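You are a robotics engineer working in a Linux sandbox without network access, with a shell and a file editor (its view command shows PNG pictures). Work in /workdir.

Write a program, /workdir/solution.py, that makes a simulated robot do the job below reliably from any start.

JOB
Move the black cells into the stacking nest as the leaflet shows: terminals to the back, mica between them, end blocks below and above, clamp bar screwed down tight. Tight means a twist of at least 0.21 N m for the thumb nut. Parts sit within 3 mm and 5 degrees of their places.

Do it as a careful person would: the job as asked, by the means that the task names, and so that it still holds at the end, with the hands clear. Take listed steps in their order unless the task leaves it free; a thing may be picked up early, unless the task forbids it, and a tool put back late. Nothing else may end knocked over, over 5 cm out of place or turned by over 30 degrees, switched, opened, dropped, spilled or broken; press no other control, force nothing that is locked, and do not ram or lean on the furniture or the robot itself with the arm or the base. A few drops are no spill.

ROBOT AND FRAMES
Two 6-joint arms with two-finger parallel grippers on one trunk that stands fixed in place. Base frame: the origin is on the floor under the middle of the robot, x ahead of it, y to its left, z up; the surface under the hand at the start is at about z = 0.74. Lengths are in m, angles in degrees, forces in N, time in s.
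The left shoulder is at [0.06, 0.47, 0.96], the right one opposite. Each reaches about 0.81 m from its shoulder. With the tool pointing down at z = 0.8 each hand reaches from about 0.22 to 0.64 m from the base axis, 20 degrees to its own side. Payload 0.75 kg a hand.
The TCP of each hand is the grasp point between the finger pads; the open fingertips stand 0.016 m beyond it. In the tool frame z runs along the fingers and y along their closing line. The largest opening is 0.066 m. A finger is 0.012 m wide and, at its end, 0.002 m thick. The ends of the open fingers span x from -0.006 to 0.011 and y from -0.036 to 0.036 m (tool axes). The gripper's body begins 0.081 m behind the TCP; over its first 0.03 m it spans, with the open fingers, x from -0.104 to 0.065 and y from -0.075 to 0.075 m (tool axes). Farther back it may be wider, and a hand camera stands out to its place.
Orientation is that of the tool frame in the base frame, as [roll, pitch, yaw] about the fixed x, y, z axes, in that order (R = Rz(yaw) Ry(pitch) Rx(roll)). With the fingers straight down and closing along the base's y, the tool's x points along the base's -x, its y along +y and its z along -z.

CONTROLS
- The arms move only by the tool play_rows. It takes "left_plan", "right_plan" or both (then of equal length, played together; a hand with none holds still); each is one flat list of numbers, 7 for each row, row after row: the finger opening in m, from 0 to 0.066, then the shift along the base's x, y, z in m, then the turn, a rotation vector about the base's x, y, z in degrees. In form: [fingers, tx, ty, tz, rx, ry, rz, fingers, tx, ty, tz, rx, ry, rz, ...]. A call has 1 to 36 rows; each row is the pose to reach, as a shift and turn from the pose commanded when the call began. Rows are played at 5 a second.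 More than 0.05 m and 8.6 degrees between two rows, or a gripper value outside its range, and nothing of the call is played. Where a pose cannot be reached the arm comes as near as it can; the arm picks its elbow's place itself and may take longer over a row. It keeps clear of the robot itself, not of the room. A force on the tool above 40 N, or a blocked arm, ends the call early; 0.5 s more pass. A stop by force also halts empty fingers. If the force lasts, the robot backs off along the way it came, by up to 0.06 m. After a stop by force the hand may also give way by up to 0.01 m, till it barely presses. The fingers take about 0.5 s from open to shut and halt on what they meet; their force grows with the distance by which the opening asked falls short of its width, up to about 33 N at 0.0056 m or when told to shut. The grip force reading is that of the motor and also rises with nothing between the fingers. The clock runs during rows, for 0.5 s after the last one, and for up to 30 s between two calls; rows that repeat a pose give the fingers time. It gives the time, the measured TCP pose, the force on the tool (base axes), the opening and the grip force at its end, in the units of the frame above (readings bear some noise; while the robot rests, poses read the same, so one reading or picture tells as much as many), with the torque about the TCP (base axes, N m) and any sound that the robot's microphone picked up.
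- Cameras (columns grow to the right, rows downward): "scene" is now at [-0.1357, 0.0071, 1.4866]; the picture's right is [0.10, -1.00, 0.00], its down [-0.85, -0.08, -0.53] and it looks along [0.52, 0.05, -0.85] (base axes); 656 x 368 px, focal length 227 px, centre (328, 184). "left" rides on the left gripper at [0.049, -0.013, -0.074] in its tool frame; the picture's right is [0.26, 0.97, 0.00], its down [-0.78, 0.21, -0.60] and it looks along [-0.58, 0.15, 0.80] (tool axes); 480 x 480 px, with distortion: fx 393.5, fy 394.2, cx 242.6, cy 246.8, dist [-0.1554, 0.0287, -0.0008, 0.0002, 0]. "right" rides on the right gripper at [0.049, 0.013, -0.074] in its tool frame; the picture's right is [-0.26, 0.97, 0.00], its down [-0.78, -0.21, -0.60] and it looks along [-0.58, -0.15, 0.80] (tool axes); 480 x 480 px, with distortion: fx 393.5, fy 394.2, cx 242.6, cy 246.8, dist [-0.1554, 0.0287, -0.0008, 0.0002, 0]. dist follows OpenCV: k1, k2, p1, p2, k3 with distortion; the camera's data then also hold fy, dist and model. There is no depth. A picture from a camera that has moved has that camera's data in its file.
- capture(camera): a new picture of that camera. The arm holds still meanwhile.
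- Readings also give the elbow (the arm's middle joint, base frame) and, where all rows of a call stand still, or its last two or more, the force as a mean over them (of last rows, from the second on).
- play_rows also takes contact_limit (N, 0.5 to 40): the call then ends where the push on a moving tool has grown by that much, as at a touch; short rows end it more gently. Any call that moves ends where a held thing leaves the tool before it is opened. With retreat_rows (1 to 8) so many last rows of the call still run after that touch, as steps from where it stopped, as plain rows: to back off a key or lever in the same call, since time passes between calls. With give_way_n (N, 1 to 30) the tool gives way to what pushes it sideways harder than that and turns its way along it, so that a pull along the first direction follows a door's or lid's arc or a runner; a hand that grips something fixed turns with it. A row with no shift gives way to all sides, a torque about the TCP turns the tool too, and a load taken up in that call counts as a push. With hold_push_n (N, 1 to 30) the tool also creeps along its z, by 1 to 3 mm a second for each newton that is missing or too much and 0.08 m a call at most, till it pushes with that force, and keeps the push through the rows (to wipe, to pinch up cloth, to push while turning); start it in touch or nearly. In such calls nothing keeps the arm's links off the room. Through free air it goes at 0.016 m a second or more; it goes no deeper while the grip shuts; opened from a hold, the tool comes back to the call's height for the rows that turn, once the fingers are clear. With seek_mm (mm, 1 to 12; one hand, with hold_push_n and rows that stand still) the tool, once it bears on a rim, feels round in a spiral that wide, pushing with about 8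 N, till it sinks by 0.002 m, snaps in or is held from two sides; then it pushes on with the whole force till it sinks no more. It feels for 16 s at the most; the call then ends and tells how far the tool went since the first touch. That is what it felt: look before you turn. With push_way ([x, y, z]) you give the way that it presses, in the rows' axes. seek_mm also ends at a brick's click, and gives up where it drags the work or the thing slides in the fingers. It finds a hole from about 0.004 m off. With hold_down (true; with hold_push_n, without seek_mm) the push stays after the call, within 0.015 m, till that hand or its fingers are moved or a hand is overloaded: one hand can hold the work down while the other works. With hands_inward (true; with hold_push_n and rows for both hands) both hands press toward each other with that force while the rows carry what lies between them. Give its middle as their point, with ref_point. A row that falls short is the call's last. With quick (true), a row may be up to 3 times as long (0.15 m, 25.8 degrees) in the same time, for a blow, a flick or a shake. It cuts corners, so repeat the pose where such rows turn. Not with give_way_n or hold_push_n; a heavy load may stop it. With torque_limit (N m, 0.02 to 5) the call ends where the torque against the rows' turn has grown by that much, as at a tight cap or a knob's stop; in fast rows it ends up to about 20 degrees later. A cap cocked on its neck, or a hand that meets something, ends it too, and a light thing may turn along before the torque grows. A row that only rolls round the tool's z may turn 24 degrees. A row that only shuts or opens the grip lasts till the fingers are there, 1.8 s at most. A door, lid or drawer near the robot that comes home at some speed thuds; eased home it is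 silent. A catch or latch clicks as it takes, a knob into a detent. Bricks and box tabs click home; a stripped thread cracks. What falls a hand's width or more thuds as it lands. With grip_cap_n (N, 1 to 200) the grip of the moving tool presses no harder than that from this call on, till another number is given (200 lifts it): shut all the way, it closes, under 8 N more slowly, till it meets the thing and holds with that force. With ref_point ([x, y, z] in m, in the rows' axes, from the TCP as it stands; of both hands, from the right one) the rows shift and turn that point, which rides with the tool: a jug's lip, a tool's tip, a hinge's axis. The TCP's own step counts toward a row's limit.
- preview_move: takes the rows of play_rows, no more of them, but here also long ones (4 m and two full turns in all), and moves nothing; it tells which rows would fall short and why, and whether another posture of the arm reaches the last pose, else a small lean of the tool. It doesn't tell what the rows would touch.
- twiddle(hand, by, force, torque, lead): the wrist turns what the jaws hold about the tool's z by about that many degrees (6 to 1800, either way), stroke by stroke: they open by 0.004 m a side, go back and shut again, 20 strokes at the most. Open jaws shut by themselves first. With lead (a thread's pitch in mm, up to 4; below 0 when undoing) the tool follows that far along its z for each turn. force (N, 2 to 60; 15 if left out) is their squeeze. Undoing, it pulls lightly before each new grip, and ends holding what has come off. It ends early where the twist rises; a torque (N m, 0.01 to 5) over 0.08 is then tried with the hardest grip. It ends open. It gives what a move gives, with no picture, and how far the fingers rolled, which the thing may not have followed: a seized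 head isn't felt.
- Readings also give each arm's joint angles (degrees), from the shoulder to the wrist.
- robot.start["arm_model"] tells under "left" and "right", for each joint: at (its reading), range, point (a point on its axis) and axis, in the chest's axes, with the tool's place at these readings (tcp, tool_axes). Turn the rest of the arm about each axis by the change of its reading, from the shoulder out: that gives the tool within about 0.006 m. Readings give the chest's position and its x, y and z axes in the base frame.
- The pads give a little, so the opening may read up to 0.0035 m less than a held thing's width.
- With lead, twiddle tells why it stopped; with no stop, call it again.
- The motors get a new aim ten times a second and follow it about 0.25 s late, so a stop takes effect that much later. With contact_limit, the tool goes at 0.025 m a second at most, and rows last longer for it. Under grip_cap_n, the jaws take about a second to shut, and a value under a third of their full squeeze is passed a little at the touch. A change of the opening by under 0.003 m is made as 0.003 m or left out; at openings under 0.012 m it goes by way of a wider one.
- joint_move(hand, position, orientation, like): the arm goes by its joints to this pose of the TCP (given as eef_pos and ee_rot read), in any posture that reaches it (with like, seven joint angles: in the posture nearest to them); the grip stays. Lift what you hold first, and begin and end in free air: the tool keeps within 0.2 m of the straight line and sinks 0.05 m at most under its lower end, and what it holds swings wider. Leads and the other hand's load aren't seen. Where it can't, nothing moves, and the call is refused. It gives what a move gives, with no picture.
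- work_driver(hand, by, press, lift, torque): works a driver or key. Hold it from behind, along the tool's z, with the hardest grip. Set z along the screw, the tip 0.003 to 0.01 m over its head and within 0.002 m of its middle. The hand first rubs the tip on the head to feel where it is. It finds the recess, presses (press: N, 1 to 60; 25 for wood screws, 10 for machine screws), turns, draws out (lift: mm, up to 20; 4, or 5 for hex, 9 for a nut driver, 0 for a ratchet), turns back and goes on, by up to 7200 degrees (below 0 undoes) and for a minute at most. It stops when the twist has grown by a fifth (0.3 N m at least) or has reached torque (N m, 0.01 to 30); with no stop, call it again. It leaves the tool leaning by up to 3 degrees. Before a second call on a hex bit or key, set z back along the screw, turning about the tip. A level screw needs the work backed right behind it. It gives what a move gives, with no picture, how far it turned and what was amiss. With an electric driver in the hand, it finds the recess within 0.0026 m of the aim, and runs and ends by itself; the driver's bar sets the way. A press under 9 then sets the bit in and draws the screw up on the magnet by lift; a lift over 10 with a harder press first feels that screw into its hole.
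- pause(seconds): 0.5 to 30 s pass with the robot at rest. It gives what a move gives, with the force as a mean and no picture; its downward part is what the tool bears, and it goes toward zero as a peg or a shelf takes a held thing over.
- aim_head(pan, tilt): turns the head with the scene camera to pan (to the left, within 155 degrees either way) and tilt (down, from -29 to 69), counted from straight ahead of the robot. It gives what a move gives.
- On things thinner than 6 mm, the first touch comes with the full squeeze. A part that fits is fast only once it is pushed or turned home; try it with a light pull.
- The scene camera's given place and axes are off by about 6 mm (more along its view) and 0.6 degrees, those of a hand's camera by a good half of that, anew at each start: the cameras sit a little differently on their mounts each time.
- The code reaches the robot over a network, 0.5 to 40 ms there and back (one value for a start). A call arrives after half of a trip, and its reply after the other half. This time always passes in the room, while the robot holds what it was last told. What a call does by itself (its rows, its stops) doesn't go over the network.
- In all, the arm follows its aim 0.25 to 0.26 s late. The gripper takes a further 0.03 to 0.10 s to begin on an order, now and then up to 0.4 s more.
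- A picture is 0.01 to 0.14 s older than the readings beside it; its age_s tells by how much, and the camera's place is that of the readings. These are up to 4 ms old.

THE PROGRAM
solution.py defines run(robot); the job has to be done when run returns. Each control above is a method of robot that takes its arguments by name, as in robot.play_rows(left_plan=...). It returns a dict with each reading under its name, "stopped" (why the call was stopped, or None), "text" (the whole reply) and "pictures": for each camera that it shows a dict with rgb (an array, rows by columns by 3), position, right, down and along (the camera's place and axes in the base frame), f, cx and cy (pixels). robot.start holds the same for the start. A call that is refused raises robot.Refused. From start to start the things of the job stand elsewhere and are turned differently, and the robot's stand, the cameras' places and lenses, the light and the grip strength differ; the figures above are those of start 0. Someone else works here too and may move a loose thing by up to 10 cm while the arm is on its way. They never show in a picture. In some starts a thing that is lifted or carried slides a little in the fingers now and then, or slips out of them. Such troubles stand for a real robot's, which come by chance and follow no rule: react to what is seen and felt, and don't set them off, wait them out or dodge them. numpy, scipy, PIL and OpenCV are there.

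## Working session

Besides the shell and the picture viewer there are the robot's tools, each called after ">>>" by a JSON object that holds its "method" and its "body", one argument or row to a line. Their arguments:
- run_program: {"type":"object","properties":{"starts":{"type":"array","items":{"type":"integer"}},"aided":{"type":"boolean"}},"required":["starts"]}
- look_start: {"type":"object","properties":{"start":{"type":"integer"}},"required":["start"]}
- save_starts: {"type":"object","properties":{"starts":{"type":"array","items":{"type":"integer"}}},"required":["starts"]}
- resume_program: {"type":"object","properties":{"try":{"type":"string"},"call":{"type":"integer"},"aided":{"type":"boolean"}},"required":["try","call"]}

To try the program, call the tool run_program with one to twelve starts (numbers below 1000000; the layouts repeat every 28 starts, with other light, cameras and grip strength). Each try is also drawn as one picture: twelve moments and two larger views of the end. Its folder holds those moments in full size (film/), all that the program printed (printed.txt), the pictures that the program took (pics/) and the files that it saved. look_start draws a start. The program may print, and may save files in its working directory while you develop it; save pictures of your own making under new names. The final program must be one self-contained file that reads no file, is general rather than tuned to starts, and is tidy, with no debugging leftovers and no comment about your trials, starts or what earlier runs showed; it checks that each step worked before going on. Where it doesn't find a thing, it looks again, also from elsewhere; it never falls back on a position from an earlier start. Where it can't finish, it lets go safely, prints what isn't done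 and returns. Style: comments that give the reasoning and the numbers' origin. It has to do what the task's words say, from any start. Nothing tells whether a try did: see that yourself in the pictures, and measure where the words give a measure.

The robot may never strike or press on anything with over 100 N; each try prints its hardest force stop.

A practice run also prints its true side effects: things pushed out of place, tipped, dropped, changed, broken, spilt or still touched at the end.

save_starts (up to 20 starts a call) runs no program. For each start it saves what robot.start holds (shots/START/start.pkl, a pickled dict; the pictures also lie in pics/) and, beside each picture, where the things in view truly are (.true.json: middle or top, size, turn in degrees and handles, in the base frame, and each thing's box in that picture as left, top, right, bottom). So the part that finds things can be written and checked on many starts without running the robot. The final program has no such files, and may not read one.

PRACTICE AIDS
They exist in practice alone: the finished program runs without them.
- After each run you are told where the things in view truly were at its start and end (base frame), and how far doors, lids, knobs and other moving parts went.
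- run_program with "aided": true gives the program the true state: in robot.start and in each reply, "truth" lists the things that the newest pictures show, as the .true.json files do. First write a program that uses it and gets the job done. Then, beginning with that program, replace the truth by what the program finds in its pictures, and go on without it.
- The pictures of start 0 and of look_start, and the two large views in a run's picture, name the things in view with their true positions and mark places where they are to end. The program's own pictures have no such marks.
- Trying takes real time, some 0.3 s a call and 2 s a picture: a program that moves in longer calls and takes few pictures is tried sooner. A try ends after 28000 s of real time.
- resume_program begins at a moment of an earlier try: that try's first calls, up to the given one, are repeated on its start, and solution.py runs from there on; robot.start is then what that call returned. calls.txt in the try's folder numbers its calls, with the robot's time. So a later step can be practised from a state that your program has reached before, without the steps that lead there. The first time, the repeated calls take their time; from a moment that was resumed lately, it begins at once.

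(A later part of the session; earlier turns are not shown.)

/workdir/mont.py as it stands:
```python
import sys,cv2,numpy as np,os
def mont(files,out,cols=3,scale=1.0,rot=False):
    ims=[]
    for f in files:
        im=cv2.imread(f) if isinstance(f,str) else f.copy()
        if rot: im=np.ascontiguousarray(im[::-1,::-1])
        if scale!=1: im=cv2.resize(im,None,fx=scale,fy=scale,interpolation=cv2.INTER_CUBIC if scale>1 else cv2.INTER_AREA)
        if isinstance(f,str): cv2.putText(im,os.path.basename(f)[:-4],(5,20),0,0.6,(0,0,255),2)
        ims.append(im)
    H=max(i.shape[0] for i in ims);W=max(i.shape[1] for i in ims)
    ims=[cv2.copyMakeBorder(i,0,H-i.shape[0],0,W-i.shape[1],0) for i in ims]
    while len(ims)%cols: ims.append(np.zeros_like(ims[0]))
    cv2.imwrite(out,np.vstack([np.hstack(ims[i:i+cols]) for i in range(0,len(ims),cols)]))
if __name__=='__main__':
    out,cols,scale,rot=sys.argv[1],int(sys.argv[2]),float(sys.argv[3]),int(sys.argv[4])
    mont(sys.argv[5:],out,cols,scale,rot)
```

View /workdir/tmp/a.png

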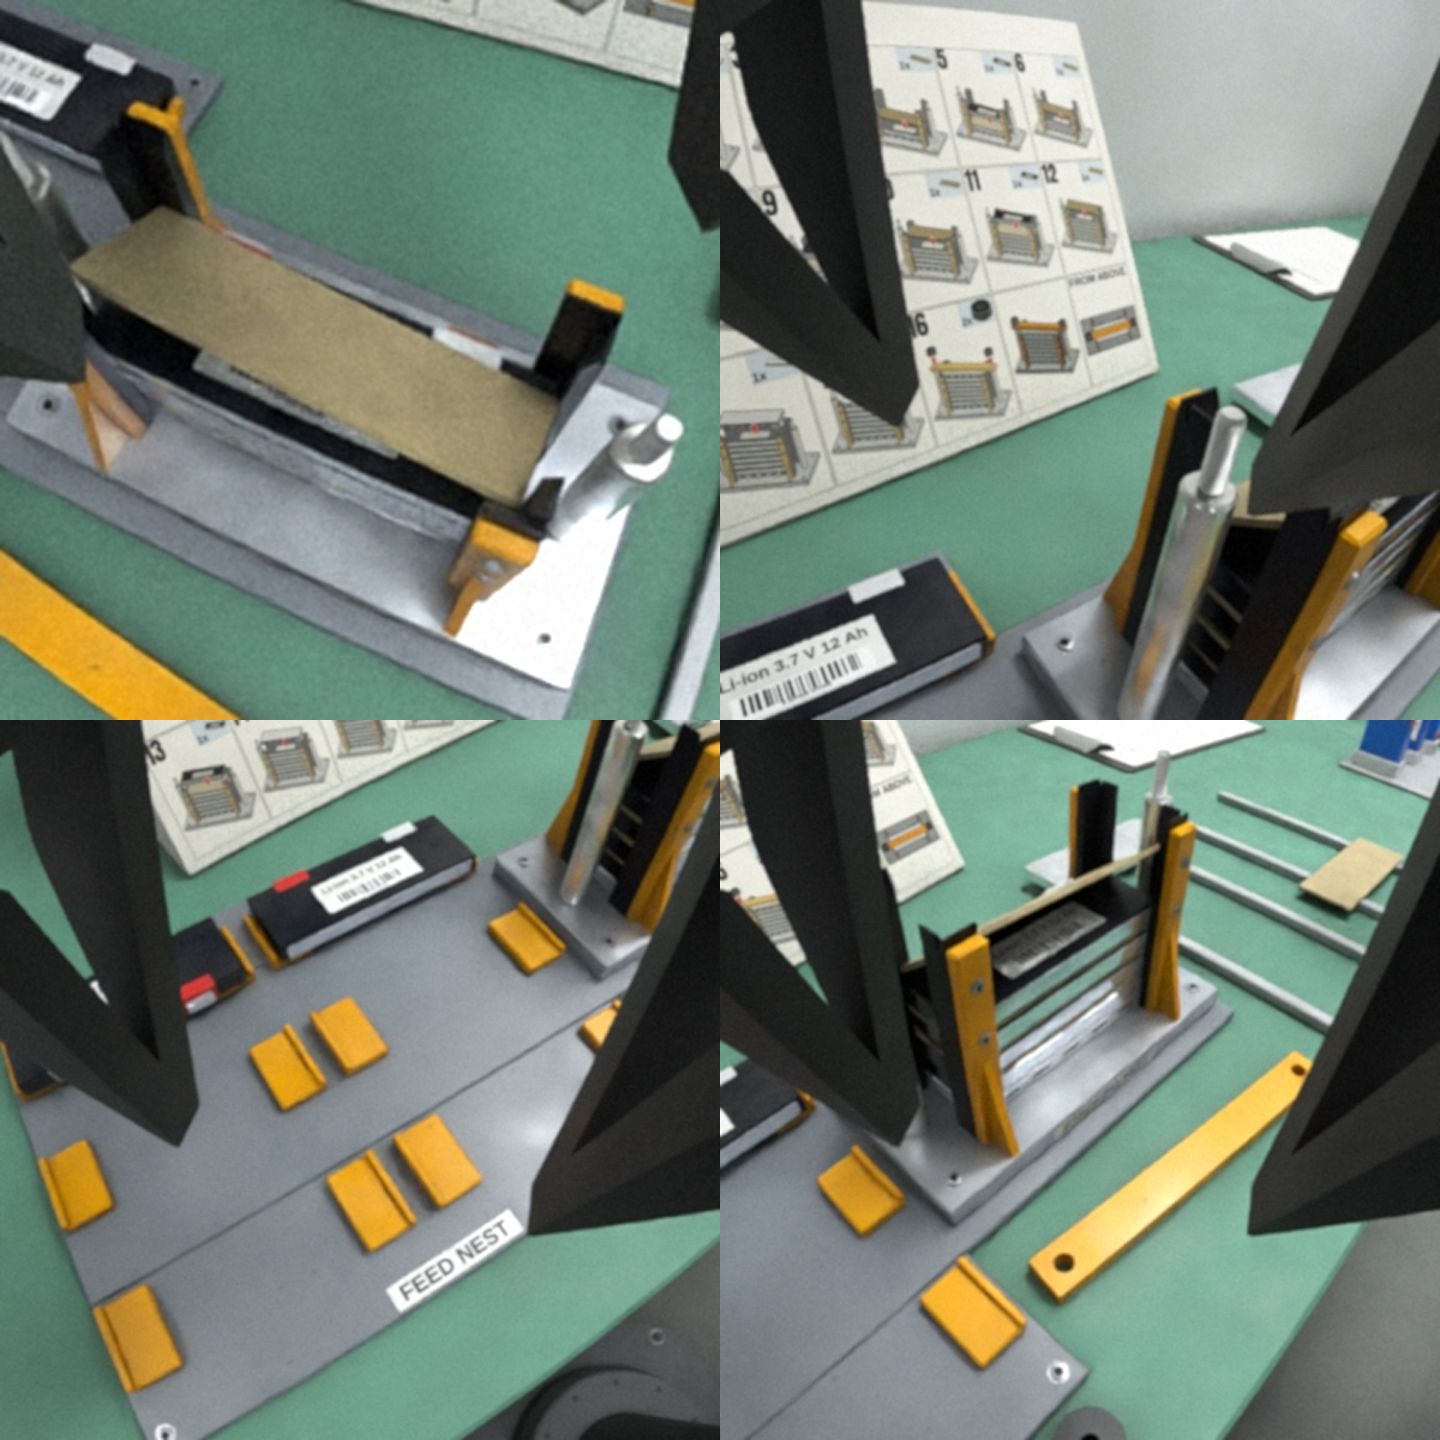

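```bash
cd /workdir; grep -n -E "missing" runs/044_start178/log.txt | head; sed -n 440,500p runs/044_start178/log.txt | cut -c1-160; python mont.py tmp/a.png 1 2 0 runs/044_start178/v088.jpg runs/044_start178/pics/341_scene.png
```

```text
69:    missing []
467:    missing ['mica', 'nut']
642:    missing ['mica', 'nut']
743:    missing ['mica', 'nut']
842:    missing ['mica', 'nut']
935:    missing ['mica', 'nut']
1031:    missing ['mica', 'nut']
1132:    missing ['mica', 'nut']
1229:    missing ['mica', 'nut']
1326:    missing ['mica', 'nut']
      candidate nut [-106.  144.] 0 0.26
  look102 c333 right fix 239/260 d=[ 0.2  0.2 -1.1  0.   0.2  0.1]
      candidate nut [32. 48.] 0 0.39
        fit 0 6 [30.7, 41.1, 107.6, 0.0, 0.0, 0.0] gain -8 True
      candidate nut [308.  75.] 0 0.22
        fit 9 12 [315.2, 84.0, 9.0, -0.1, -0.0, 0.1] gain 6 False
      candidate mica [-1.  0.] 175 0.3
        fit 43 43 [-3.5, -0.3, 99.6, 0.1, 1.9, 177.0] gain 104 False
  look103 c335 right fix 248/297 d=[-0.1 -0.4  0.2 -0.3  0.   0.1]
  look104 c337 right fix 337/399 d=[ 0.2 -0.1 -0.3 -0.2  0.1 -0.1]
  look105 c339 right fix 489/602 d=[-0.4 -0.1  0.3  0.3  0.4 -0. ]
      candidate nut [338.  54.] 0 0.51
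        fit 1 1 [352.6, 54.7, 9.0, 0.0, 0.0, 0.0] gain 2 False
      candidate nut [-220.   -9.] 0 0.28
        fit 10 20 [-229.4, 2.6, 9.3, -0.1, 0.0, -0.1] gain -2 True
      candidate nut [-220.   93.] 0 0.27
        fit 3 7 [-228.8, 98.2, 9.1, -0.0, 0.0, -0.0] gain -1 True
      candidate nut [-217.   18.] 0 0.57
      candidate nut [-211.   -6.] 0 0.46
      candidate nut [-211.   42.] 0 0.44
      candidate nut [-22.   6.] 0 0.4
        fit 6 14 [-15.0, 5.6, 106.5, 0.0, 0.1, -0.0] gain -3 True
      candidate nut [-22. -18.] 0 0.34
        fit 0 14 [-21.9, -18.0, 31.0, 0.0, 0.0, 0.0] gain -7 False
      candidate nut [182.  15.] 0 0.23
      candidate nut [-205.    0.] 0 0.83
      candidate nut [-205.  -24.] 0 0.27
    missing ['mica', 'nut']
CHECKPOINT 8 call 339 t=680.8,699.5 cpu=160
  look106 c341 right fix 80/115 d=[ 0.5 -1.3  0.7 -0.3 -0.1  0.1] | 159/159 d=[-0.4  0.3  0.8  0.2 -0.1  0.1]
    take mica right lean-0.0 tilt0.0 yaw0.0 x0.0 al-0.0 d-4.0 off [ 1.2  0.8 30.1  0.9  1.4  0. ]
  look107 c345 right fix 72/114 d=[-0.1 -0.1 -0.   0.   0.  -0. ] | 171/171 d=[ 0. -0. -0. -0. -0. -0.]
    take mica right lean-0.0 tilt0.0 yaw0.0 x0.0 al0.0 d-4.0 off [ 0.3  0.  19.6  0.   0.2  0.2]
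    at grip [ 0.8  0.4  0.2 -0.  -0.1  0.2] touch False F[-0.1, -0.2, 1.3] T[0.02, 0.1, 0.04] 
    opening 0.051 32.5
  look108 c349 right fix 35/55 d=[ 0.2 -0.   0.  -0.  -0.  -0. ] | 182/183 d=[-0.2 -0.1 -0.1  0.1 -0.1  0.1]
    held lean-0.2 tilt-0.1 yaw0.1 x0.1 al0.6 d-4.3 at [-48.6, -378.6, 47.3, 0.2, -0.0, 0.3] 0.051
    to seat 0.1 [0. 0. 0. 0. 0.] fall 4
  look109 c351 right fix 400/423 d=[-0.6 -0.6 -0.5  0.2  0.1  0. ] | 176/176 d=[ 0.  -0.   0.   0.  -0.1 -0. ]
    held lean-0.3 tilt-0.1 yaw0.1 x0.1 al0.6 d-4.2 at [-2.6, 1.6, 165.5, 0.0, 0.1, 0.4] 0.051
  look110 c354 right fix 424/450 d=[-0.   0.2 -0.  -0.  -0.   0. ] | 174/177 d=[ 0.  0.  0.  0. -0. -0.]
    held lean-0.3 tilt-0.1 yaw0.1 x0.1 al0.6 d-4.2 at [-1.1, 0.5, 156.4, -0.1, 0.2, 0.2] 0.051
      lower [ 0.5 -0.7  0.4  0.  -0.   0.2] F[-0.2, 0.6, 1.0] T[-0.06, 0.05, -0.01] 
  look111 c356 right fix 504/530 d=[-0.   0.2  0.1  0.  -0.   0. ] | 177/180 d=[ 0. -0. -0. -0. -0. -0.]
    held lean-0.3 tilt-0.1 yaw0.1 x0.1 al0.5 d-4.3 at [0.1, 0.0, 138.4, 0.0, 0.0, 0.2] 0.051
    entered 14 14 [0.1 0.  0.4 0.  0.  0.2]
    caught
  look112 c361 right fix 389/412 d=[-0.  -0.2 -0.1 -0.  -0.   0. ] | 151/171 d=[-0.1 -0.4 -2.7  0.4 -0.8 -0.2]
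    held lean-1.2 tilt-0.5 yaw-0.1 x0.6 al0.8 d-6.9 at [-0.2, -0.3, 160.9, -0.9, 0.6, -0.0] 0.0507
      lower [-0.6 -0.1 -0.6 -0.1  0.   0.2] F[1.0, 0.8, 1.1] T[-0.05, 0.06, -0.01] 
  look113 c363 right fix 502/528 d=[ 0.1  0.2 -0.   0.  -0.  -0. ] | 163/183 d=[-0.1 -0.  -0.1  0.  -0.  -0. ]
    held lean-1.2 tilt-0.5 yaw-0.1 x0.6 al0.9 d-7.0 at [-0.8, 0.1, 137.5, 0.0, 0.0, 0.2] 0.0507
    entered 15 14 [-0.8  0.1 -0.6  0.   0.   0.2]
      lower [ 0.8  0.   3.5  0.3 -0.3 -0.1] F[-2.8, -2.6, 6.4] T[0.07, -0.23, 0.01] 
      lower [ 0.3  0.2  3.5  0.1  0.  -0. ] F[-9.5, -7.4, 7.0] T[0.03, -0.19, 0.08] 
      lower [ 0.   0.   3.4  0.  -0.1 -0. ] F[-3.8, -3.3, 8.3] T[0.01, 0.01, 0.01] 
    release [0.3, 0.3, 107.8, 0.0, -0.1, 0.0] F[-3.8, -3.3, 8.3] T[0.01, 0.01, 0.01]  room [11.] [ 35.9  51.1  57.5   2.9  70.6 129.3]
  look114 c369 right fix 608/663 d=[-0.  -0.   0.4  0.   0.   0. ] | 174/182 d=[ 0.1  0.6  2.8 -0.1 -0.1 -0.1]
    rests [0.1, 0.6, 103.3, -0.1, -0.1, -0.1] 0.93
CHECKPOINT 9 call 370 t=680.8,750.7 cpu=170
  look115 c373 left fix 90/112 d=[ 0.1 -0.1 -0.2  0.1 -0.1 -0.1] | 283/368 d=[ 0.5 -1.8 -0.2  0.1 -0.5 -0.2]
```

View /workdir/tmp/a.png

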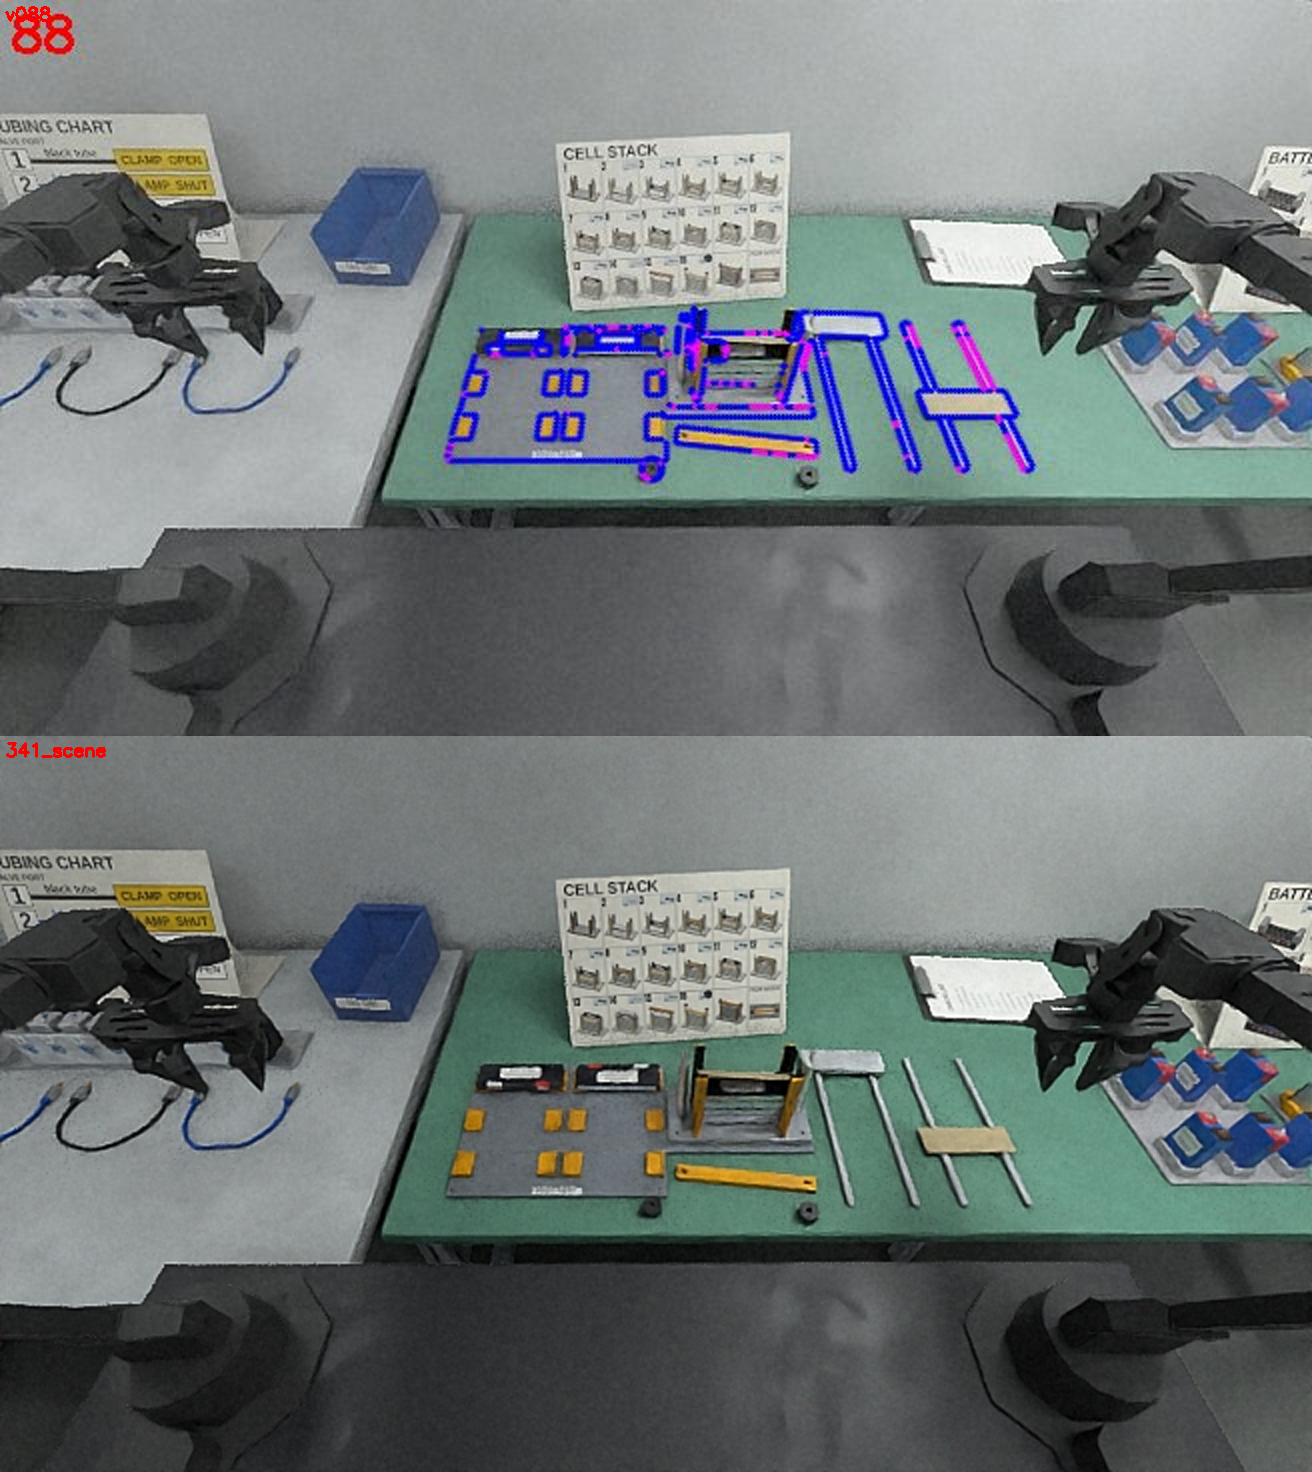

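```bash
cd /workdir; cat src/h_handle.py src/g_plan.py
```

```text
# ---------------------------------------------------------------------------
# Handling: taking a part, setting it into its seat, laying it down.
# ---------------------------------------------------------------------------
def off(arm, goal):
    """How far the tool is from a pose, in mm and degrees."""
    return abs(between(arm.tool, goal) / spread(1, 1))


def check(stopped, doing):
    if stopped:
        raise Trouble(f"stopped while {doing}: {stopped}")


def come_over(bench, arm, goal, opening=None):
    """Bring the tool to a pose in free air, to about a millimetre sideways."""
    if (off(arm, goal) > (15, 15, 25, 10, 10, 10)).any():
        bench.travel(arm, goal, opening)
    else:
        check(arm.settle(goal, spread([0.7, 0.7, 3.5], [0.8, 0.8, 0.5]), opening=opening), "taking aim")


def tow(bench, plan, parts):
    """Drag one of these parts, which no grip reaches, nearer with the finger ends."""
    _, part, arm, touch, way, T = plan.towing(parts)
    if part is None:
        raise Trouble(f"no {plan.kind} is within reach")
    bench.use(arm)
    say('tow', _, describe(np.eye(4), touch), way * 1000, rel(bench, part.T), rel(bench, T))  # DEV
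    for height in (HOVER, 15 * MM):
        come_over(bench, arm, raised(part.T @ touch, height), 0.0)
        bench.look(arm, part, unsure=height == HOVER)
        if part.share < 0.45:
            raise Trouble(f"a {part.kind} isn't where it was")
    pressed = raised(part.T @ touch, -PRESS)
    for goal in (pressed, pose(way) @ pressed):
        check(arm.follow(arm.line(goal, pressed), pace=0.4, free=False), f"dragging the {part.kind}")
        say('towed', u(between(goal, arm.tool)), force(arm))  # DEV
    part.T, part.sd = T, ROUGHLY
    check(bench.rise(arm, 40 * MM), "leaving a part")
    if not look_closely(bench, part):
        raise Trouble(f"the {part.kind} hasn't followed the fingers")
    say('lies', rel(bench, part.T))  # DEV


def take(bench, plan, parts):
    """Take the handiest of these parts and lift it. Returns the arm."""
    _, part, arm, grip = plan.choose(parts, bench.arms)
    if part is None:
        tow(bench, plan, parts)
        _, part, arm, grip = plan.choose(parts, bench.arms)
        if part is None:
            raise Trouble(f"the {plan.kind} is still out of reach")
    bench.use(arm)
    opening, height = jaws_for(part.kind), HOVER
    tool = reach_for(bench, arm, part, part.T, grip[None])[1][0]
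    for n in range(7):
        come_over(bench, arm, raised(tool, height), opening)
        bench.look(arm, part, unsure=n == 0)
        moved = [other for other in bench.loose() if other is part and part.share < 0.45 or other.seen > 60 and other.share < 0.15]
        if moved:
            raise Trouble(f"a {moved[0].kind} isn't where it was")
        cost, (tool,) = reach_for(bench, arm, part, part.T, grip[None])
        if n == 0 or not np.isfinite(cost[0]):
            _, _, _, grip = plan.choose([part], [arm], near=arm.tool)
            if grip is None:
                raise Trouble(f"the {part.kind} can't be taken as it lies")
            tool = reach_for(bench, arm, part, part.T, grip[None])[1][0]
        say('take', part.kind, arm.name, describe(part.T, tool), 'off', off(arm, tool))  # DEV
        if n and (off(arm, tool) < (1.2 + 0.2 * n, 2.5, 40, 2, 2, 2)).all():
            break
        height = 20 * MM
    part.tried.append((arm.name, grip))
    # Where the finger ends have to go down to what the part lies on, they are to touch it.
    touch = tool[2, 3] - (part.T @ grip)[2, 3] > 0.5 * MM
    goal = raised(tool, -1.5 * MM * touch)
    for n in range(7):                  # each move ends a little differently, the more so the farther the arm is stretched
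        check(arm.move(goal, pace=0.5, free=not touch), f"reaching for the {part.kind}")
        if (off(arm, tool) < np.multiply((2.5, 2.5, 1.2 if touch else 2.0, 2, 2, 2), max(1, n / 2))).all():
            break
    say('at grip', u(between(tool, arm.tool)), 'touch', touch, force(arm))  # DEV
    if off(arm, tool)[2] > 5:
        raise Trouble(f"the fingers didn't get down beside the {part.kind}")
    arm.fingers(0.0, 4)
    say('opening', arm.opening, arm.reply[arm.name + '_grip_force'])  # DEV
    if not -4 * MM < arm.opening - part.size[0] < 13 * MM:
        raise Trouble(f"the fingers didn't get the {part.kind}")
    if part.kind == "nut":              # it is round: its x is taken to run along the closing line
        part.T = part.T @ turn("z", heading(arm.tool @ turn("z", 90)) - heading(part.T))
    arm.held, part.taken_at = part, arm.tool
    part.T = inv(arm.tool) @ part.T
    check(bench.rise(arm, 35 * MM), f"lifting the {part.kind}")
    look_at_held(bench, arm, unsure=True)
    return arm


def holds(arm):
    return arm.held is not None and arm.opening > arm.held.size[0] - 5 * MM


def look_at_held(bench, arm, unsure=False):
    """Measure the part in the hand: it may have slid."""
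    part = arm.held
    bench.look(arm, part, unsure)
    say('held', describe(np.eye(4), inv(part.T)), 'at', rel(bench, arm.tool @ part.T), arm.opening)  # DEV
    if not holds(arm):
        raise Trouble(f"the {part.kind} has slipped out")


def let_go(bench, arm, T, sd, clear):
    """Open the fingers, see that the part lies about at T, and rise to the height clear."""
    part = arm.held
    arm.fingers(min(0.066, arm.opening + 10 * MM), 3)
    arm.held, part.T, part.sd = None, T, sd
    check(bench.rise(arm, 12 * MM), "leaving a part")
    bench.look(arm, part)
    say('rests', rel(bench, part.T), round(part.share, 2))  # DEV
    check(bench.rise(arm, max(clear - arm.tool[2, 3], 15 * MM)), "leaving a part")


def lower(arm, way, led=False):
    """Lower the tool slowly along a row of poses, or till something bears it. After nine of them the way is corrected.

    led: guides or studs hold the part, so the tool stays where they have put it sideways."""
    for _ in range(len(way) // 9 + 3):
        above = arm.tool[2, 3] - way[:, 2, 3]
        ahead = shift(*(arm.tool - way[abs(above).argmin()])[:2, 3] * led) @ way[above > 2.5 * MM][:9]
        # The joints' friction reads up to 5 N here, rubbing on the guides as much again.
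        if not len(ahead) or arm.follow(arm.angles(ahead), pace=0.4, free=False) or arm.borne > 13:
            break
        say('  lower', u(between(ahead[-1], arm.tool)), force(arm))  # DEV


def lay_down(bench, plan, arm):
    """Lay the held part where it is best taken anew, else where it came from."""
    part = arm.held
    cost, (tool,) = plan.to_spot(arm, part, inv(part.T)[None])
    T = (tool if np.isfinite(cost[0]) else part.taken_at) @ part.T
    say('lay', part.kind, rel(bench, T), cost)  # DEV
    for n in range(4):
        come_over(bench, arm, raised(T @ inv(part.T), 12 * MM if n else HOVER))
        look_at_held(bench, arm)
        if (off(arm, T @ inv(part.T)) < (2, 2, 40, 2, 2, 1.5)).all():
            break
    lower(arm, T[None] @ inv(part.T))
    say('laid', rel(bench, arm.tool @ part.T), force(arm))  # DEV
    let_go(bench, arm, bench.resting(part, arm.tool @ part.T), ROUGHLY, 0)


def set_in(bench, plan, arm, tries):
    """Lower the held part to its seat and let go. Where the grip won't do for that, the part stays in the hand.

    The more tries there have been, the more readily a poor grip is put up with."""
    part, slab = arm.held, plan.kind in STACK
    rim = bench.T[2, 3] + (GUIDE_TOP if slab else STUD_TOP)
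    corners = np.array(list(itertools.product((-0.5, 0.5), (-0.5, 0.5), (-0.5,)))) * part.size
    # The guides' flare takes up 3 mm; the holes of bar and nuts have less than 1 mm to spare.
    within = (1.2, 1.2, 0.7) if slab else (0.6, 0.6, 0.35 if plan.kind == "bar" else 180)
    planned, catches = None, 0
    for n in range(12):
        if planned is None or (abs(between(planned, inv(part.T)) / spread(2.5, 2)) > 1).any():
            planned = inv(part.T)
            (cost,), (angles,), (fall,) = plan.to_seat(arm, planned[None])
            # Jaws that stay wider than the part (a cell's terminals aside) hold it by its corners, askew.
            cost += 4 * (part.kind != "cell" and arm.opening > part.size[0] + 0.6 * MM)
            say('to seat', round(cost, 1), angles, 'fall', round(fall * 1000))  # DEV
            if cost == np.inf or cost > LIFT + 1 and cost > plan.to_spot(arm, part, planned[None])[0][0] + 1 + tries:
                return
            entry = plan.over_seat(angles, 1.0)[0]
            entry = raised(entry, rim - apply(entry, corners)[:, 2].min())
        come_over(bench, arm, raised(entry, (6 if n else 14) * MM) @ inv(part.T))
        look_at_held(bench, arm)
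        error = abs(between(arm.tool @ part.T, entry) / spread(1, 1))
        if n == 0 or (error[[0, 1, 5]] > np.multiply(within, 1 + 0.15 * n)).any() or error[3:5].max() > 2:
            continue
        # First just past the rim: a part that catches there only turns in the fingers, and a corner stays up.
        grip, top = inv(part.T), entry[2, 3] - plan.seat[2, 3]
        way = np.concatenate([plan.over_seat(angles, h) for h in np.linspace(top, fall, int((top - fall) / (5 * MM)) + 2)])
        depths = rim - (way[:, 2, :3] @ corners.T).max(1) - way[:, 2, 3]
        inside = min(np.searchsorted(depths, (12 if slab else 5) * MM), len(way) - 1)
        lower(arm, way[:inside + 1] @ grip)
        look_at_held(bench, arm)
        T = arm.tool @ part.T
        say('entered', round(1000 * (rim - apply(T, corners)[:, 2].max())), round(1000 * depths[inside]), u(between(way[inside], T)))  # DEV
        if rim - apply(T, corners)[:, 2].max() > 0.35 * depths[inside] and abs(T - way[inside])[:2, 3].max() < 5 * MM:
            lower(arm, way[inside:] @ grip, led=True)
            if arm.tool[2, 3] < (way[-1] @ grip)[2, 3] + (15 if slab else 8) * MM:
                break
        say('caught')  # DEV
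        check(arm.move(raised(arm.tool, rim + 8 * MM - apply(arm.tool @ part.T, corners)[:, 2].min()), pace=0.5, free=False),
              "backing out")
        catches += 1
        if catches == 4:                # a new grip is likelier to help than a fifth try
            return
    else:
        return
    say('release', rel(bench, arm.tool @ part.T), force(arm), 'room', bench.room(arm, arm.q, bench.obstacles(), arm.opening) * 1000, arm.q)  # DEV
    let_go(bench, arm, plan.seat @ turn("z", angles[4]), spread([1, 1, 3], [2, 2, 1]), bench.T[2, 3] + 0.2)


# ---------------------------------------------------------------------------
# Planning: which arm takes which part how, and whether it has to lay it down on
# the way, for the other arm or for a better grip. Each choice has a cost; one
# more lift costs LIFT, and what can't be done costs infinitely much.
# ---------------------------------------------------------------------------
LIFT = 1.2
HOVER = 30 * MM                         # the hand comes straight down from this far above
PRESS = 4 * MM                          # a finger aimed this far into a part presses on it with some 10 N
TURNS = {"cell": [0], "mica": [0, 180], "block": [0, 180], "bar": [0, 180], "nut": range(0, 360, 15)}
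LEANS = range(-57, 58, 3)
FALL = 56 * MM                          # the most that a slab is left to slide down between the guides
# A slab's greatest tilt about its long axis, at the guides' rim and low down. A thick slab gets
# wider as it tilts: a block then catches on the rim, and a cell wedges from 9 degrees on.
MOST_TILT = {"cell": (4, 6), "block": (4, 10), "mica": (14, 14)}
DEPTH = {"cell": -4 * MM, "block": -4 * MM, "mica": -4 * MM, "bar": -2 * MM, "nut": 0.0}   # of the finger ends


def jaws_for(kind):
    """The opening that passes a part's sides; a cell's terminals stand out by 4 mm."""
    return min(0.066, SIZE[kind][0] + 16 * MM)


def make_grips(kind, yaws, leans, alongs, tilts=(0,), skews=(0,), rises=(0,)):
    """Poses of the tool in a part's frame, and their costs.

    A lean about the closing line keeps the pads flat on the part's sides; tilt and skew don't."""
    yaw, lean, along, tilt, skew, rise = np.array(list(itertools.product(yaws, leans, alongs, tilts, skews, rises)), float).T
    down = np.array([[0, 1, 0], [1, 0, 0], [0, 0, -1.0]])
    R = turns("z", skew) @ turns("y", tilt) @ turns("z", yaw) @ turns("x", -lean) @ down
    depth = DEPTH[kind] + rise * MM - SIZE[kind][0] / 2 * np.tan(np.radians(abs(tilt)))
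    weight = 0.1 if kind == "mica" else 0.6             # a heavy part held off its middle may swing down
    cost = weight * (along / 50) ** 2 + 0.3 * (lean / 45) ** 2 + 0.3 * abs(tilt) + 0.15 * abs(skew) * (kind != "nut")
    across = 2 * MM * (abs(along) > 15) * (kind == "cell")     # over a terminal a cell's middle is that much farther back
    if kind != "nut":                   # fingers that both lean and are skewed are to be centred where they pass its top
        fingers = (turns("z", skew + yaw) @ turns("x", -lean) @ down)[:, :, 2]
        across = across - min(8 * MM, SIZE[kind][2]) * fingers[:, 0] / fingers[:, 2]
    return poses(np.c_[across, along * MM, depth] - R @ TIP, R), cost


def squared(grips):
    """The grips that come out of these when the pads have turned the part square to them."""
    R = grips[:, :3, :3]
    axis = np.cross(R[:, :, 1], np.c_[np.sign(R[:, 0, 1]), np.zeros((len(R), 2))])
    R = Rotation.from_rotvec(axis / np.sinc(np.arcsin(np.linalg.norm(axis, axis=1)) / np.pi)[:, None]).as_matrix() @ R
    return poses(grips[:, :3, 3] + (grips[:, :3, :3] - R) @ TIP, R)


def grips_for(kind, awkward=False):
    if kind == "nut":
        if awkward:
            return make_grips(kind, (0, 180), LEANS, [0], (-8, -4, 0, 4, 8), range(0, 180, 4), (0, 3.5))
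        return make_grips(kind, (0, 180), LEANS, [0], [0], range(0, 180, 6))
    if awkward:                         # at a skew of more than 20 degrees the leaning fingers no longer pass a slab's sides
        return make_grips(kind, (0, 180), range(-60, 61, 5), range(-60, 61, 15), range(-20, 21, 5), np.linspace(-20, 20, 7))
    return make_grips(kind, (0, 180), LEANS, range(-60, 61, 6))


def tip_corners(opening):
    return np.array([(x * MM, s * opening / 2, TIP[2], 1) for s in (-1, 1) for x in (-1, 4, 9)]).T


def strain(bench, arm, T, obstacles, opening):
    """The cost of tool poses: it rises as the elbow gets straight or the room gets tight."""
    q = arm.angles(T)
    cost = np.full(len(q), np.inf)
    left = 0.5 if arm.held else 1.0     # a grip never comes out quite as planned, so it may use up half of the margins
    some = np.flatnonzero(((q > LOWEST + left * SPARE) & (q < HIGHEST - left * SPARE)).all(1))
    for chunk in np.array_split(some, len(some) // 1000 + 1):
        if len(chunk):
            room = bench.room(arm, q[chunk], obstacles, opening, far=10 * MM)
            short = np.maximum([(10 * MM - room) / (7 * MM), (32 - q[chunk, 2]) / 15, (q[chunk, 1] - 73) / 8], 0)
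            cost[chunk] = np.where(room > left * 2.5 * MM, (short ** 2).sum(0), np.inf)
    return cost


def reach_for(bench, arm, part, T, grips):
    """The costs of holding a part that lies at T by these grips, and the tool's poses.

    Where the finger ends would meet what is under them, the tool stays that much higher."""
    tools, cost = T @ grips, np.full(len(grips), np.inf)
    some = np.flatnonzero(arm.angles(tools)[:, 2] > LOWEST[2])
    if not len(some):
        return cost, tools
    obstacles, opening = bench.obstacles(part), jaws_for(part.kind)
    ends = (tools[some] @ np.c_[tip_corners(opening + 3 * MM), tip_corners(part.size[0])])[:, :3].transpose(0, 2, 1)
    lift = np.maximum((obstacles.widened(3 * MM).top(ends) - ends[..., 2]).max(1), 0)
    tools[some, 2, 3] += lift
    # How far the higher finger reaches down the part's side.
    heights = (inv(T) @ tools[some] @ tip_corners(part.size[0]))[:, 2].reshape(-1, 2, 3)
    bite = part.size[2] / 2 - (0.75 * heights.min(2) + 0.25 * heights.max(2)).max(1)
    firm = (bite > 1.5 * MM) | (part is arm.held)
    some, bite = some[firm], bite[firm]
    enough = min(8 * MM, part.size[2] + 2 * MM)
    cost[some] = 3 * np.maximum(1 - bite / enough, 0) ** 2 + np.maximum(
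        *(strain(bench, arm, raised(tools[some], h), obstacles, opening) for h in (0, HOVER)))
    return cost, tools


class Plan:
    """The ways by which a part gets to its seat, the pose in which it is to end."""

    def __init__(self, bench, kind, seat):
        self.bench, self.kind, self.seat = bench, kind, seat
        self.grips, self.effort = grips_for(kind)
        self.direct, self.spot_costs = {}, {}
        for arm in bench.arms:
            # A grip comes out some millimetres and degrees off, so its neighbours' costs count too.
            cost = self.to_seat(arm, self.grips)[0]
            worst = maximum_filter(cost.reshape(2, len(LEANS), -1), (1, 3, 3)).ravel()
            self.direct[arm] = 0.5 * cost + 0.5 * np.minimum(worst, cost + 2 * LIFT)

    def to_seat(self, arm, grips):
        """For each grip: the cost of lowering the part to its seat, its angles on the way, and the height where it is let go.

        Where the arm doesn't reach all the way down, a slab goes between the guides at a slant, which leans the hand
        toward its shoulder: tilted, or sloping along its length. It slides down the last bit."""
        best, angles, falls = np.full(len(grips), np.inf), np.zeros((len(grips), 5)), np.zeros(len(grips))
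        slopes, shares = ((0, 8, 16), (0, 0.5, 1)) if len(grips) > 1 else (range(-8, 17, 4), (0, 0.25, 0.5, 0.75, 1))
        slants = [(-share * MOST_TILT[self.kind][0], -arm.side * high, -share * MOST_TILT[self.kind][1], -arm.side * low)
                  for share in shares for low, high in itertools.combinations_with_replacement(slopes, 2) if self.kind in STACK]
        for group in ([(0, 0, 0, 0)], slants):
            ways = np.array([(*slant, yaw) for slant in group for yaw in TURNS[self.kind]], float).reshape(-1, 5)
            n, way = np.divmod(np.arange(len(grips) * len(ways)), max(len(ways), 1))
            cost, fall = self.lowering(arm, grips[n], ways[way], best[n])
            for k in np.argsort(cost)[:np.isfinite(cost).sum()][::-1]:
                best[n[k]], angles[n[k]], falls[n[k]] = cost[k], ways[way[k]], fall[k]
        return best, angles, falls

    def over_seat(self, angles, height):
        """The part's poses at a height over its seat, for rows of tilt and slope at the rim, the same low down, and yaw."""
        angles = np.atleast_2d(angles)
        share = np.clip(1 + (self.seat[2, 3] + height - BENCH_Z - GUIDE_TOP) / (55 * MM), 0, 1)
        tilt, slope = (share * angles[:, :2] + (1 - share) * angles[:, 2:4]).T
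        # The lower end of a sloping slab comes in first; it keeps farther from its guides, as it is out of the camera's sight.
        return self.seat @ poses(np.outer(share * slope, (0, 0.15 * MM, 0)) + (0, 0, height),
                                 turns("x", slope) @ turns("y", tilt) @ turns("z", angles[:, 4]))

    def lowering(self, arm, grips, angles, bound):
        """The cost, where it is under the bound, and the part's last height, for rows of a grip and the part's angles."""
        size, slab = SIZE[self.kind], self.kind in STACK
        obstacles, opening = self.bench.obstacles(*self.bench.loose()), size[0] + 10 * MM
        # Where the camera looks flatter than 30 degrees, the part hides the nest from it.
        sight = (self.over_seat(angles, 1.0) @ grips @ arm.mount)[:, 2, 2]
        awkward = (np.clip((np.degrees(np.arccos(-sight)) - 60) / 14, 0, 1.4) ** 2
                   + abs(angles[:, :4]) @ (0.03, 0.02, 0.03 + 8 * size[2], 0.04) + 0.3 * angles[:, :4].any(1))
        best, worst, falls = np.full(len(grips), np.inf), np.zeros(len(grips)), np.zeros(len(grips))
        some, most = np.flatnonzero(awkward < bound), FALL * slab
        entry = self.bench.T[2, 3] + (GUIDE_TOP if slab else STUD_TOP) + size[2] / 2 + 10 * MM - self.seat[2, 3]
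        for height in np.r_[np.arange(entry, most + 5 * MM, -12 * MM), np.arange(most, -MM, -4 * MM)] + MM:
            if not len(some):
                break
            T = self.over_seat(angles[some], height)
            ends = inv(self.seat) @ T @ grips[some] @ tip_corners(size[0])
            lift, squeeze = np.zeros((2, len(some)))
            if slab:                    # corners and finger ends stay above the layer beneath, the fingers between the guides
                lowest = np.minimum(height - abs(T[:, 2, :3]) @ size / 2, ends[:, 2].min(1))
                lift, room = np.maximum(MM - size[2] / 2 - lowest, 0), GUIDE_Y - abs(ends[:, 1]).max(1)
                squeeze = np.where(room > 4 * MM, np.maximum((12 * MM - room) / (6 * MM), 0) ** 2, np.inf)
            T[:, 2, 3] += lift
            # A hand that rubs on a guide is worse than some more millimetres of sliding.
            worst[some] = np.maximum(worst[some], 2.5 * strain(self.bench, arm, T @ grips[some], obstacles, opening) + squeeze)
            fall = (height + lift - MM) / (25 * MM)
            cost = worst[some] + awkward[some] + fall + fall ** 2
            better = (cost < np.minimum(best, bound)[some]) & (height < most + 2 * MM)
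            best[some[better]], falls[some[better]] = cost[better], (height + lift)[better]
            some = some[(worst[some] + awkward[some] < np.minimum(best, bound)[some]) & (lift < MM / 10)]
        return best, falls

    def spots(self, part):
        """Free places to lay the part down, and the costs from there on."""
        if part not in self.spot_costs:
            places = [(-110, y, 0) for y in (-50, 0, 40)] + [(-185, y, 0) for y in range(-120, 301, 30)]
            if self.kind != "nut":
                places += [(x, y, 16) for x, y in POCKETS] + [(x, y, 10) for x in range(-140, 61, 40) for y in (-195, -210, -385)]
            places = [(self.bench.T @ shift(*np.array(place) * MM), None) for place in places]
            if self.kind in STACK:      # the clamp bar lies where both hands reach; it makes a stand, though a narrow one
                places += [(upright(bar.T) @ shift(0, y * MM, bar.size[2] / 2), bar) for y in (-80, -40, 0, 36)
                           for bar in self.bench.loose("bar") if bar.T[2, 2] > 0.999 and bar.T[2, 3] < BENCH_Z + 10 * MM]
            self.spot_costs[part] = []
            for T, stand in places:
                T = raised(T, part.size[2] / 2)
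                if gaps(T, part.boxes, self.bench.obstacles(part, stand, fixed=False))[0] < (22 if self.kind == "nut" else 7) * MM:
                    continue
                for yaw in (0, 180) if self.kind == "cell" else (0,):
                    costs = [np.inf]
                    for arm, direct in self.direct.items():
                        some = np.flatnonzero(np.isfinite(direct))
                        some = some[np.argsort(direct[some] + self.effort[some])[:300]]
                        if len(some):
                            there = reach_for(self.bench, arm, part, T @ turn("z", yaw), self.grips[some])[0]
                            costs.append((there + direct[some] + self.effort[some]).min())
                    if np.isfinite(min(costs)):
                        cost = LIFT + min(costs) + (stand is not None)
                        self.spot_costs[part] += [(cost, T @ turn("z", yaw + t)) for t in TURNS[self.kind]]
            self.spot_costs[part].sort(key=lambda spot: spot[0])
        return self.spot_costs[part]

    def to_spot(self, arm, part, grips):
        """For each grip: the cost of the way through the best place to lay the part down, and the tool's pose there."""
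        best, tools = np.full(len(grips), np.inf), np.tile(np.eye(4), (len(grips), 1, 1))
        for onward, T in self.spots(part):
            some = np.flatnonzero(best > onward + 0.3)
            if len(some):
                cost, there = reach_for(self.bench, arm, part, T, grips[some])
                better = cost + onward < best[some]
                best[some[better]], tools[some[better]] = cost[better] + onward, there[better]
        return best, tools

    def choose(self, parts, arms, near=None):
        """The cheapest way to begin: (cost, part, arm, grip).

        Detours and awkward grips are only looked at where nothing cheaper is left. near: the tool's pose, if it is there already."""
        best = (np.inf, None, None, None)
        for least, awkward, detour in ((0, False, False), (LIFT + 0.3, False, True), (LIFT + 1.5, True, True)):
            for part, arm in itertools.product(parts, arms):
                if best[0] < least:
                    return best
                grips, effort = grips_for(self.kind, True) if awkward else (self.grips, self.effort)
                cost, tools = reach_for(self.bench, arm, part, part.T, grips)
                cost += effort
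                for other, tried in part.tried:     # what hasn't led to the seat before is the less likely to do so now
                    cost += 1.5 * (other == arm.name) * (abs(grips - tried)[:, :3] < (0.12, 0.12, 0.12, 10 * MM)).all((1, 2))
                if near is not None:
                    cost += 2 * np.linalg.norm(tools[:, :3, :3] - near[:3, :3], axis=(1, 2))
                if detour:
                    cost[np.argsort(cost)[200:]] = np.inf
                    some = np.flatnonzero(np.isfinite(cost))
                    if len(some):
                        held = grips[some] if self.kind == "nut" else squared(grips[some])
                        cost[some] += np.minimum(self.to_spot(arm, part, held)[0], self.to_seat(arm, held)[0])
                else:
                    cost += self.direct[arm]
                if cost.min() < best[0]:
                    best = (cost.min(), part, arm, grips[cost.argmin()])
        return best

    def towing(self, parts):
        """The best way to drag one of these parts into reach: (cost, part, arm, the tool's pose on it, the tool's shift, its last pose).

        The shut fingers press on its nearer end; the other end trails behind, so that the part also turns toward the arm."""
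        best = (np.inf, None, None, None, None, None)
        oblong = self.kind != "nut"
        grips, effort = grips_for(self.kind, oblong)
        grips, effort = grips[effort < 3], effort[effort < 3]       # afterwards a slightly awkward grip has to do
        for part, arm in itertools.product(parts, self.bench.arms):
            obstacles, resting = self.bench.obstacles(part), self.bench.resting(part, part.T)
            end = np.sign(apply(inv(part.T), arm.shoulder)[1]) * part.size[1]
            ends = [(0, 0.33 * end * oblong, part.size[2] / 2), (0, -0.5 * end, 0)]
            point = apply(resting, ends[0])
            lean, roll = np.array(list(itertools.product(range(0, 56, 5), (0, 180)))).T
            R = turns("z", bearing(point - arm.shoulder)) @ turns("y", 180 - lean) @ turns("z", roll)
            tools = poses(point - R @ TIP, R)
            ease = np.maximum(*(strain(self.bench, arm, raised(tools, h), obstacles, 0.0) for h in (-PRESS, HOVER)))
            for way in range(0, 360, 15) if np.isfinite(ease).any() else ():
                T, step = resting, turn("z", way)[:3, 0] * 10 * MM
                for n in range(1, 13):
                    head, tail = apply(T, ends)
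                    T = pose(step) @ about(head, turn("z", bearing(head + step - tail) - bearing(head - tail))) @ T
                    if gaps(raised(T, 3 * MM), part.boxes.widened(min(n, 5) * MM), obstacles)[0] < 0:
                        break
                    if n % 3 == 0:
                        cost = (np.maximum(ease, strain(self.bench, arm, pose(n * step) @ tools, obstacles, 0.0)) + 0.05 * n
                                + (reach_for(self.bench, arm, part, T, grips)[0] + effort).min())
                        if cost.min() < best[0]:
                            best = (cost.min(), part, arm, inv(resting) @ tools[cost.argmin()], n * step, T)
        return best
```

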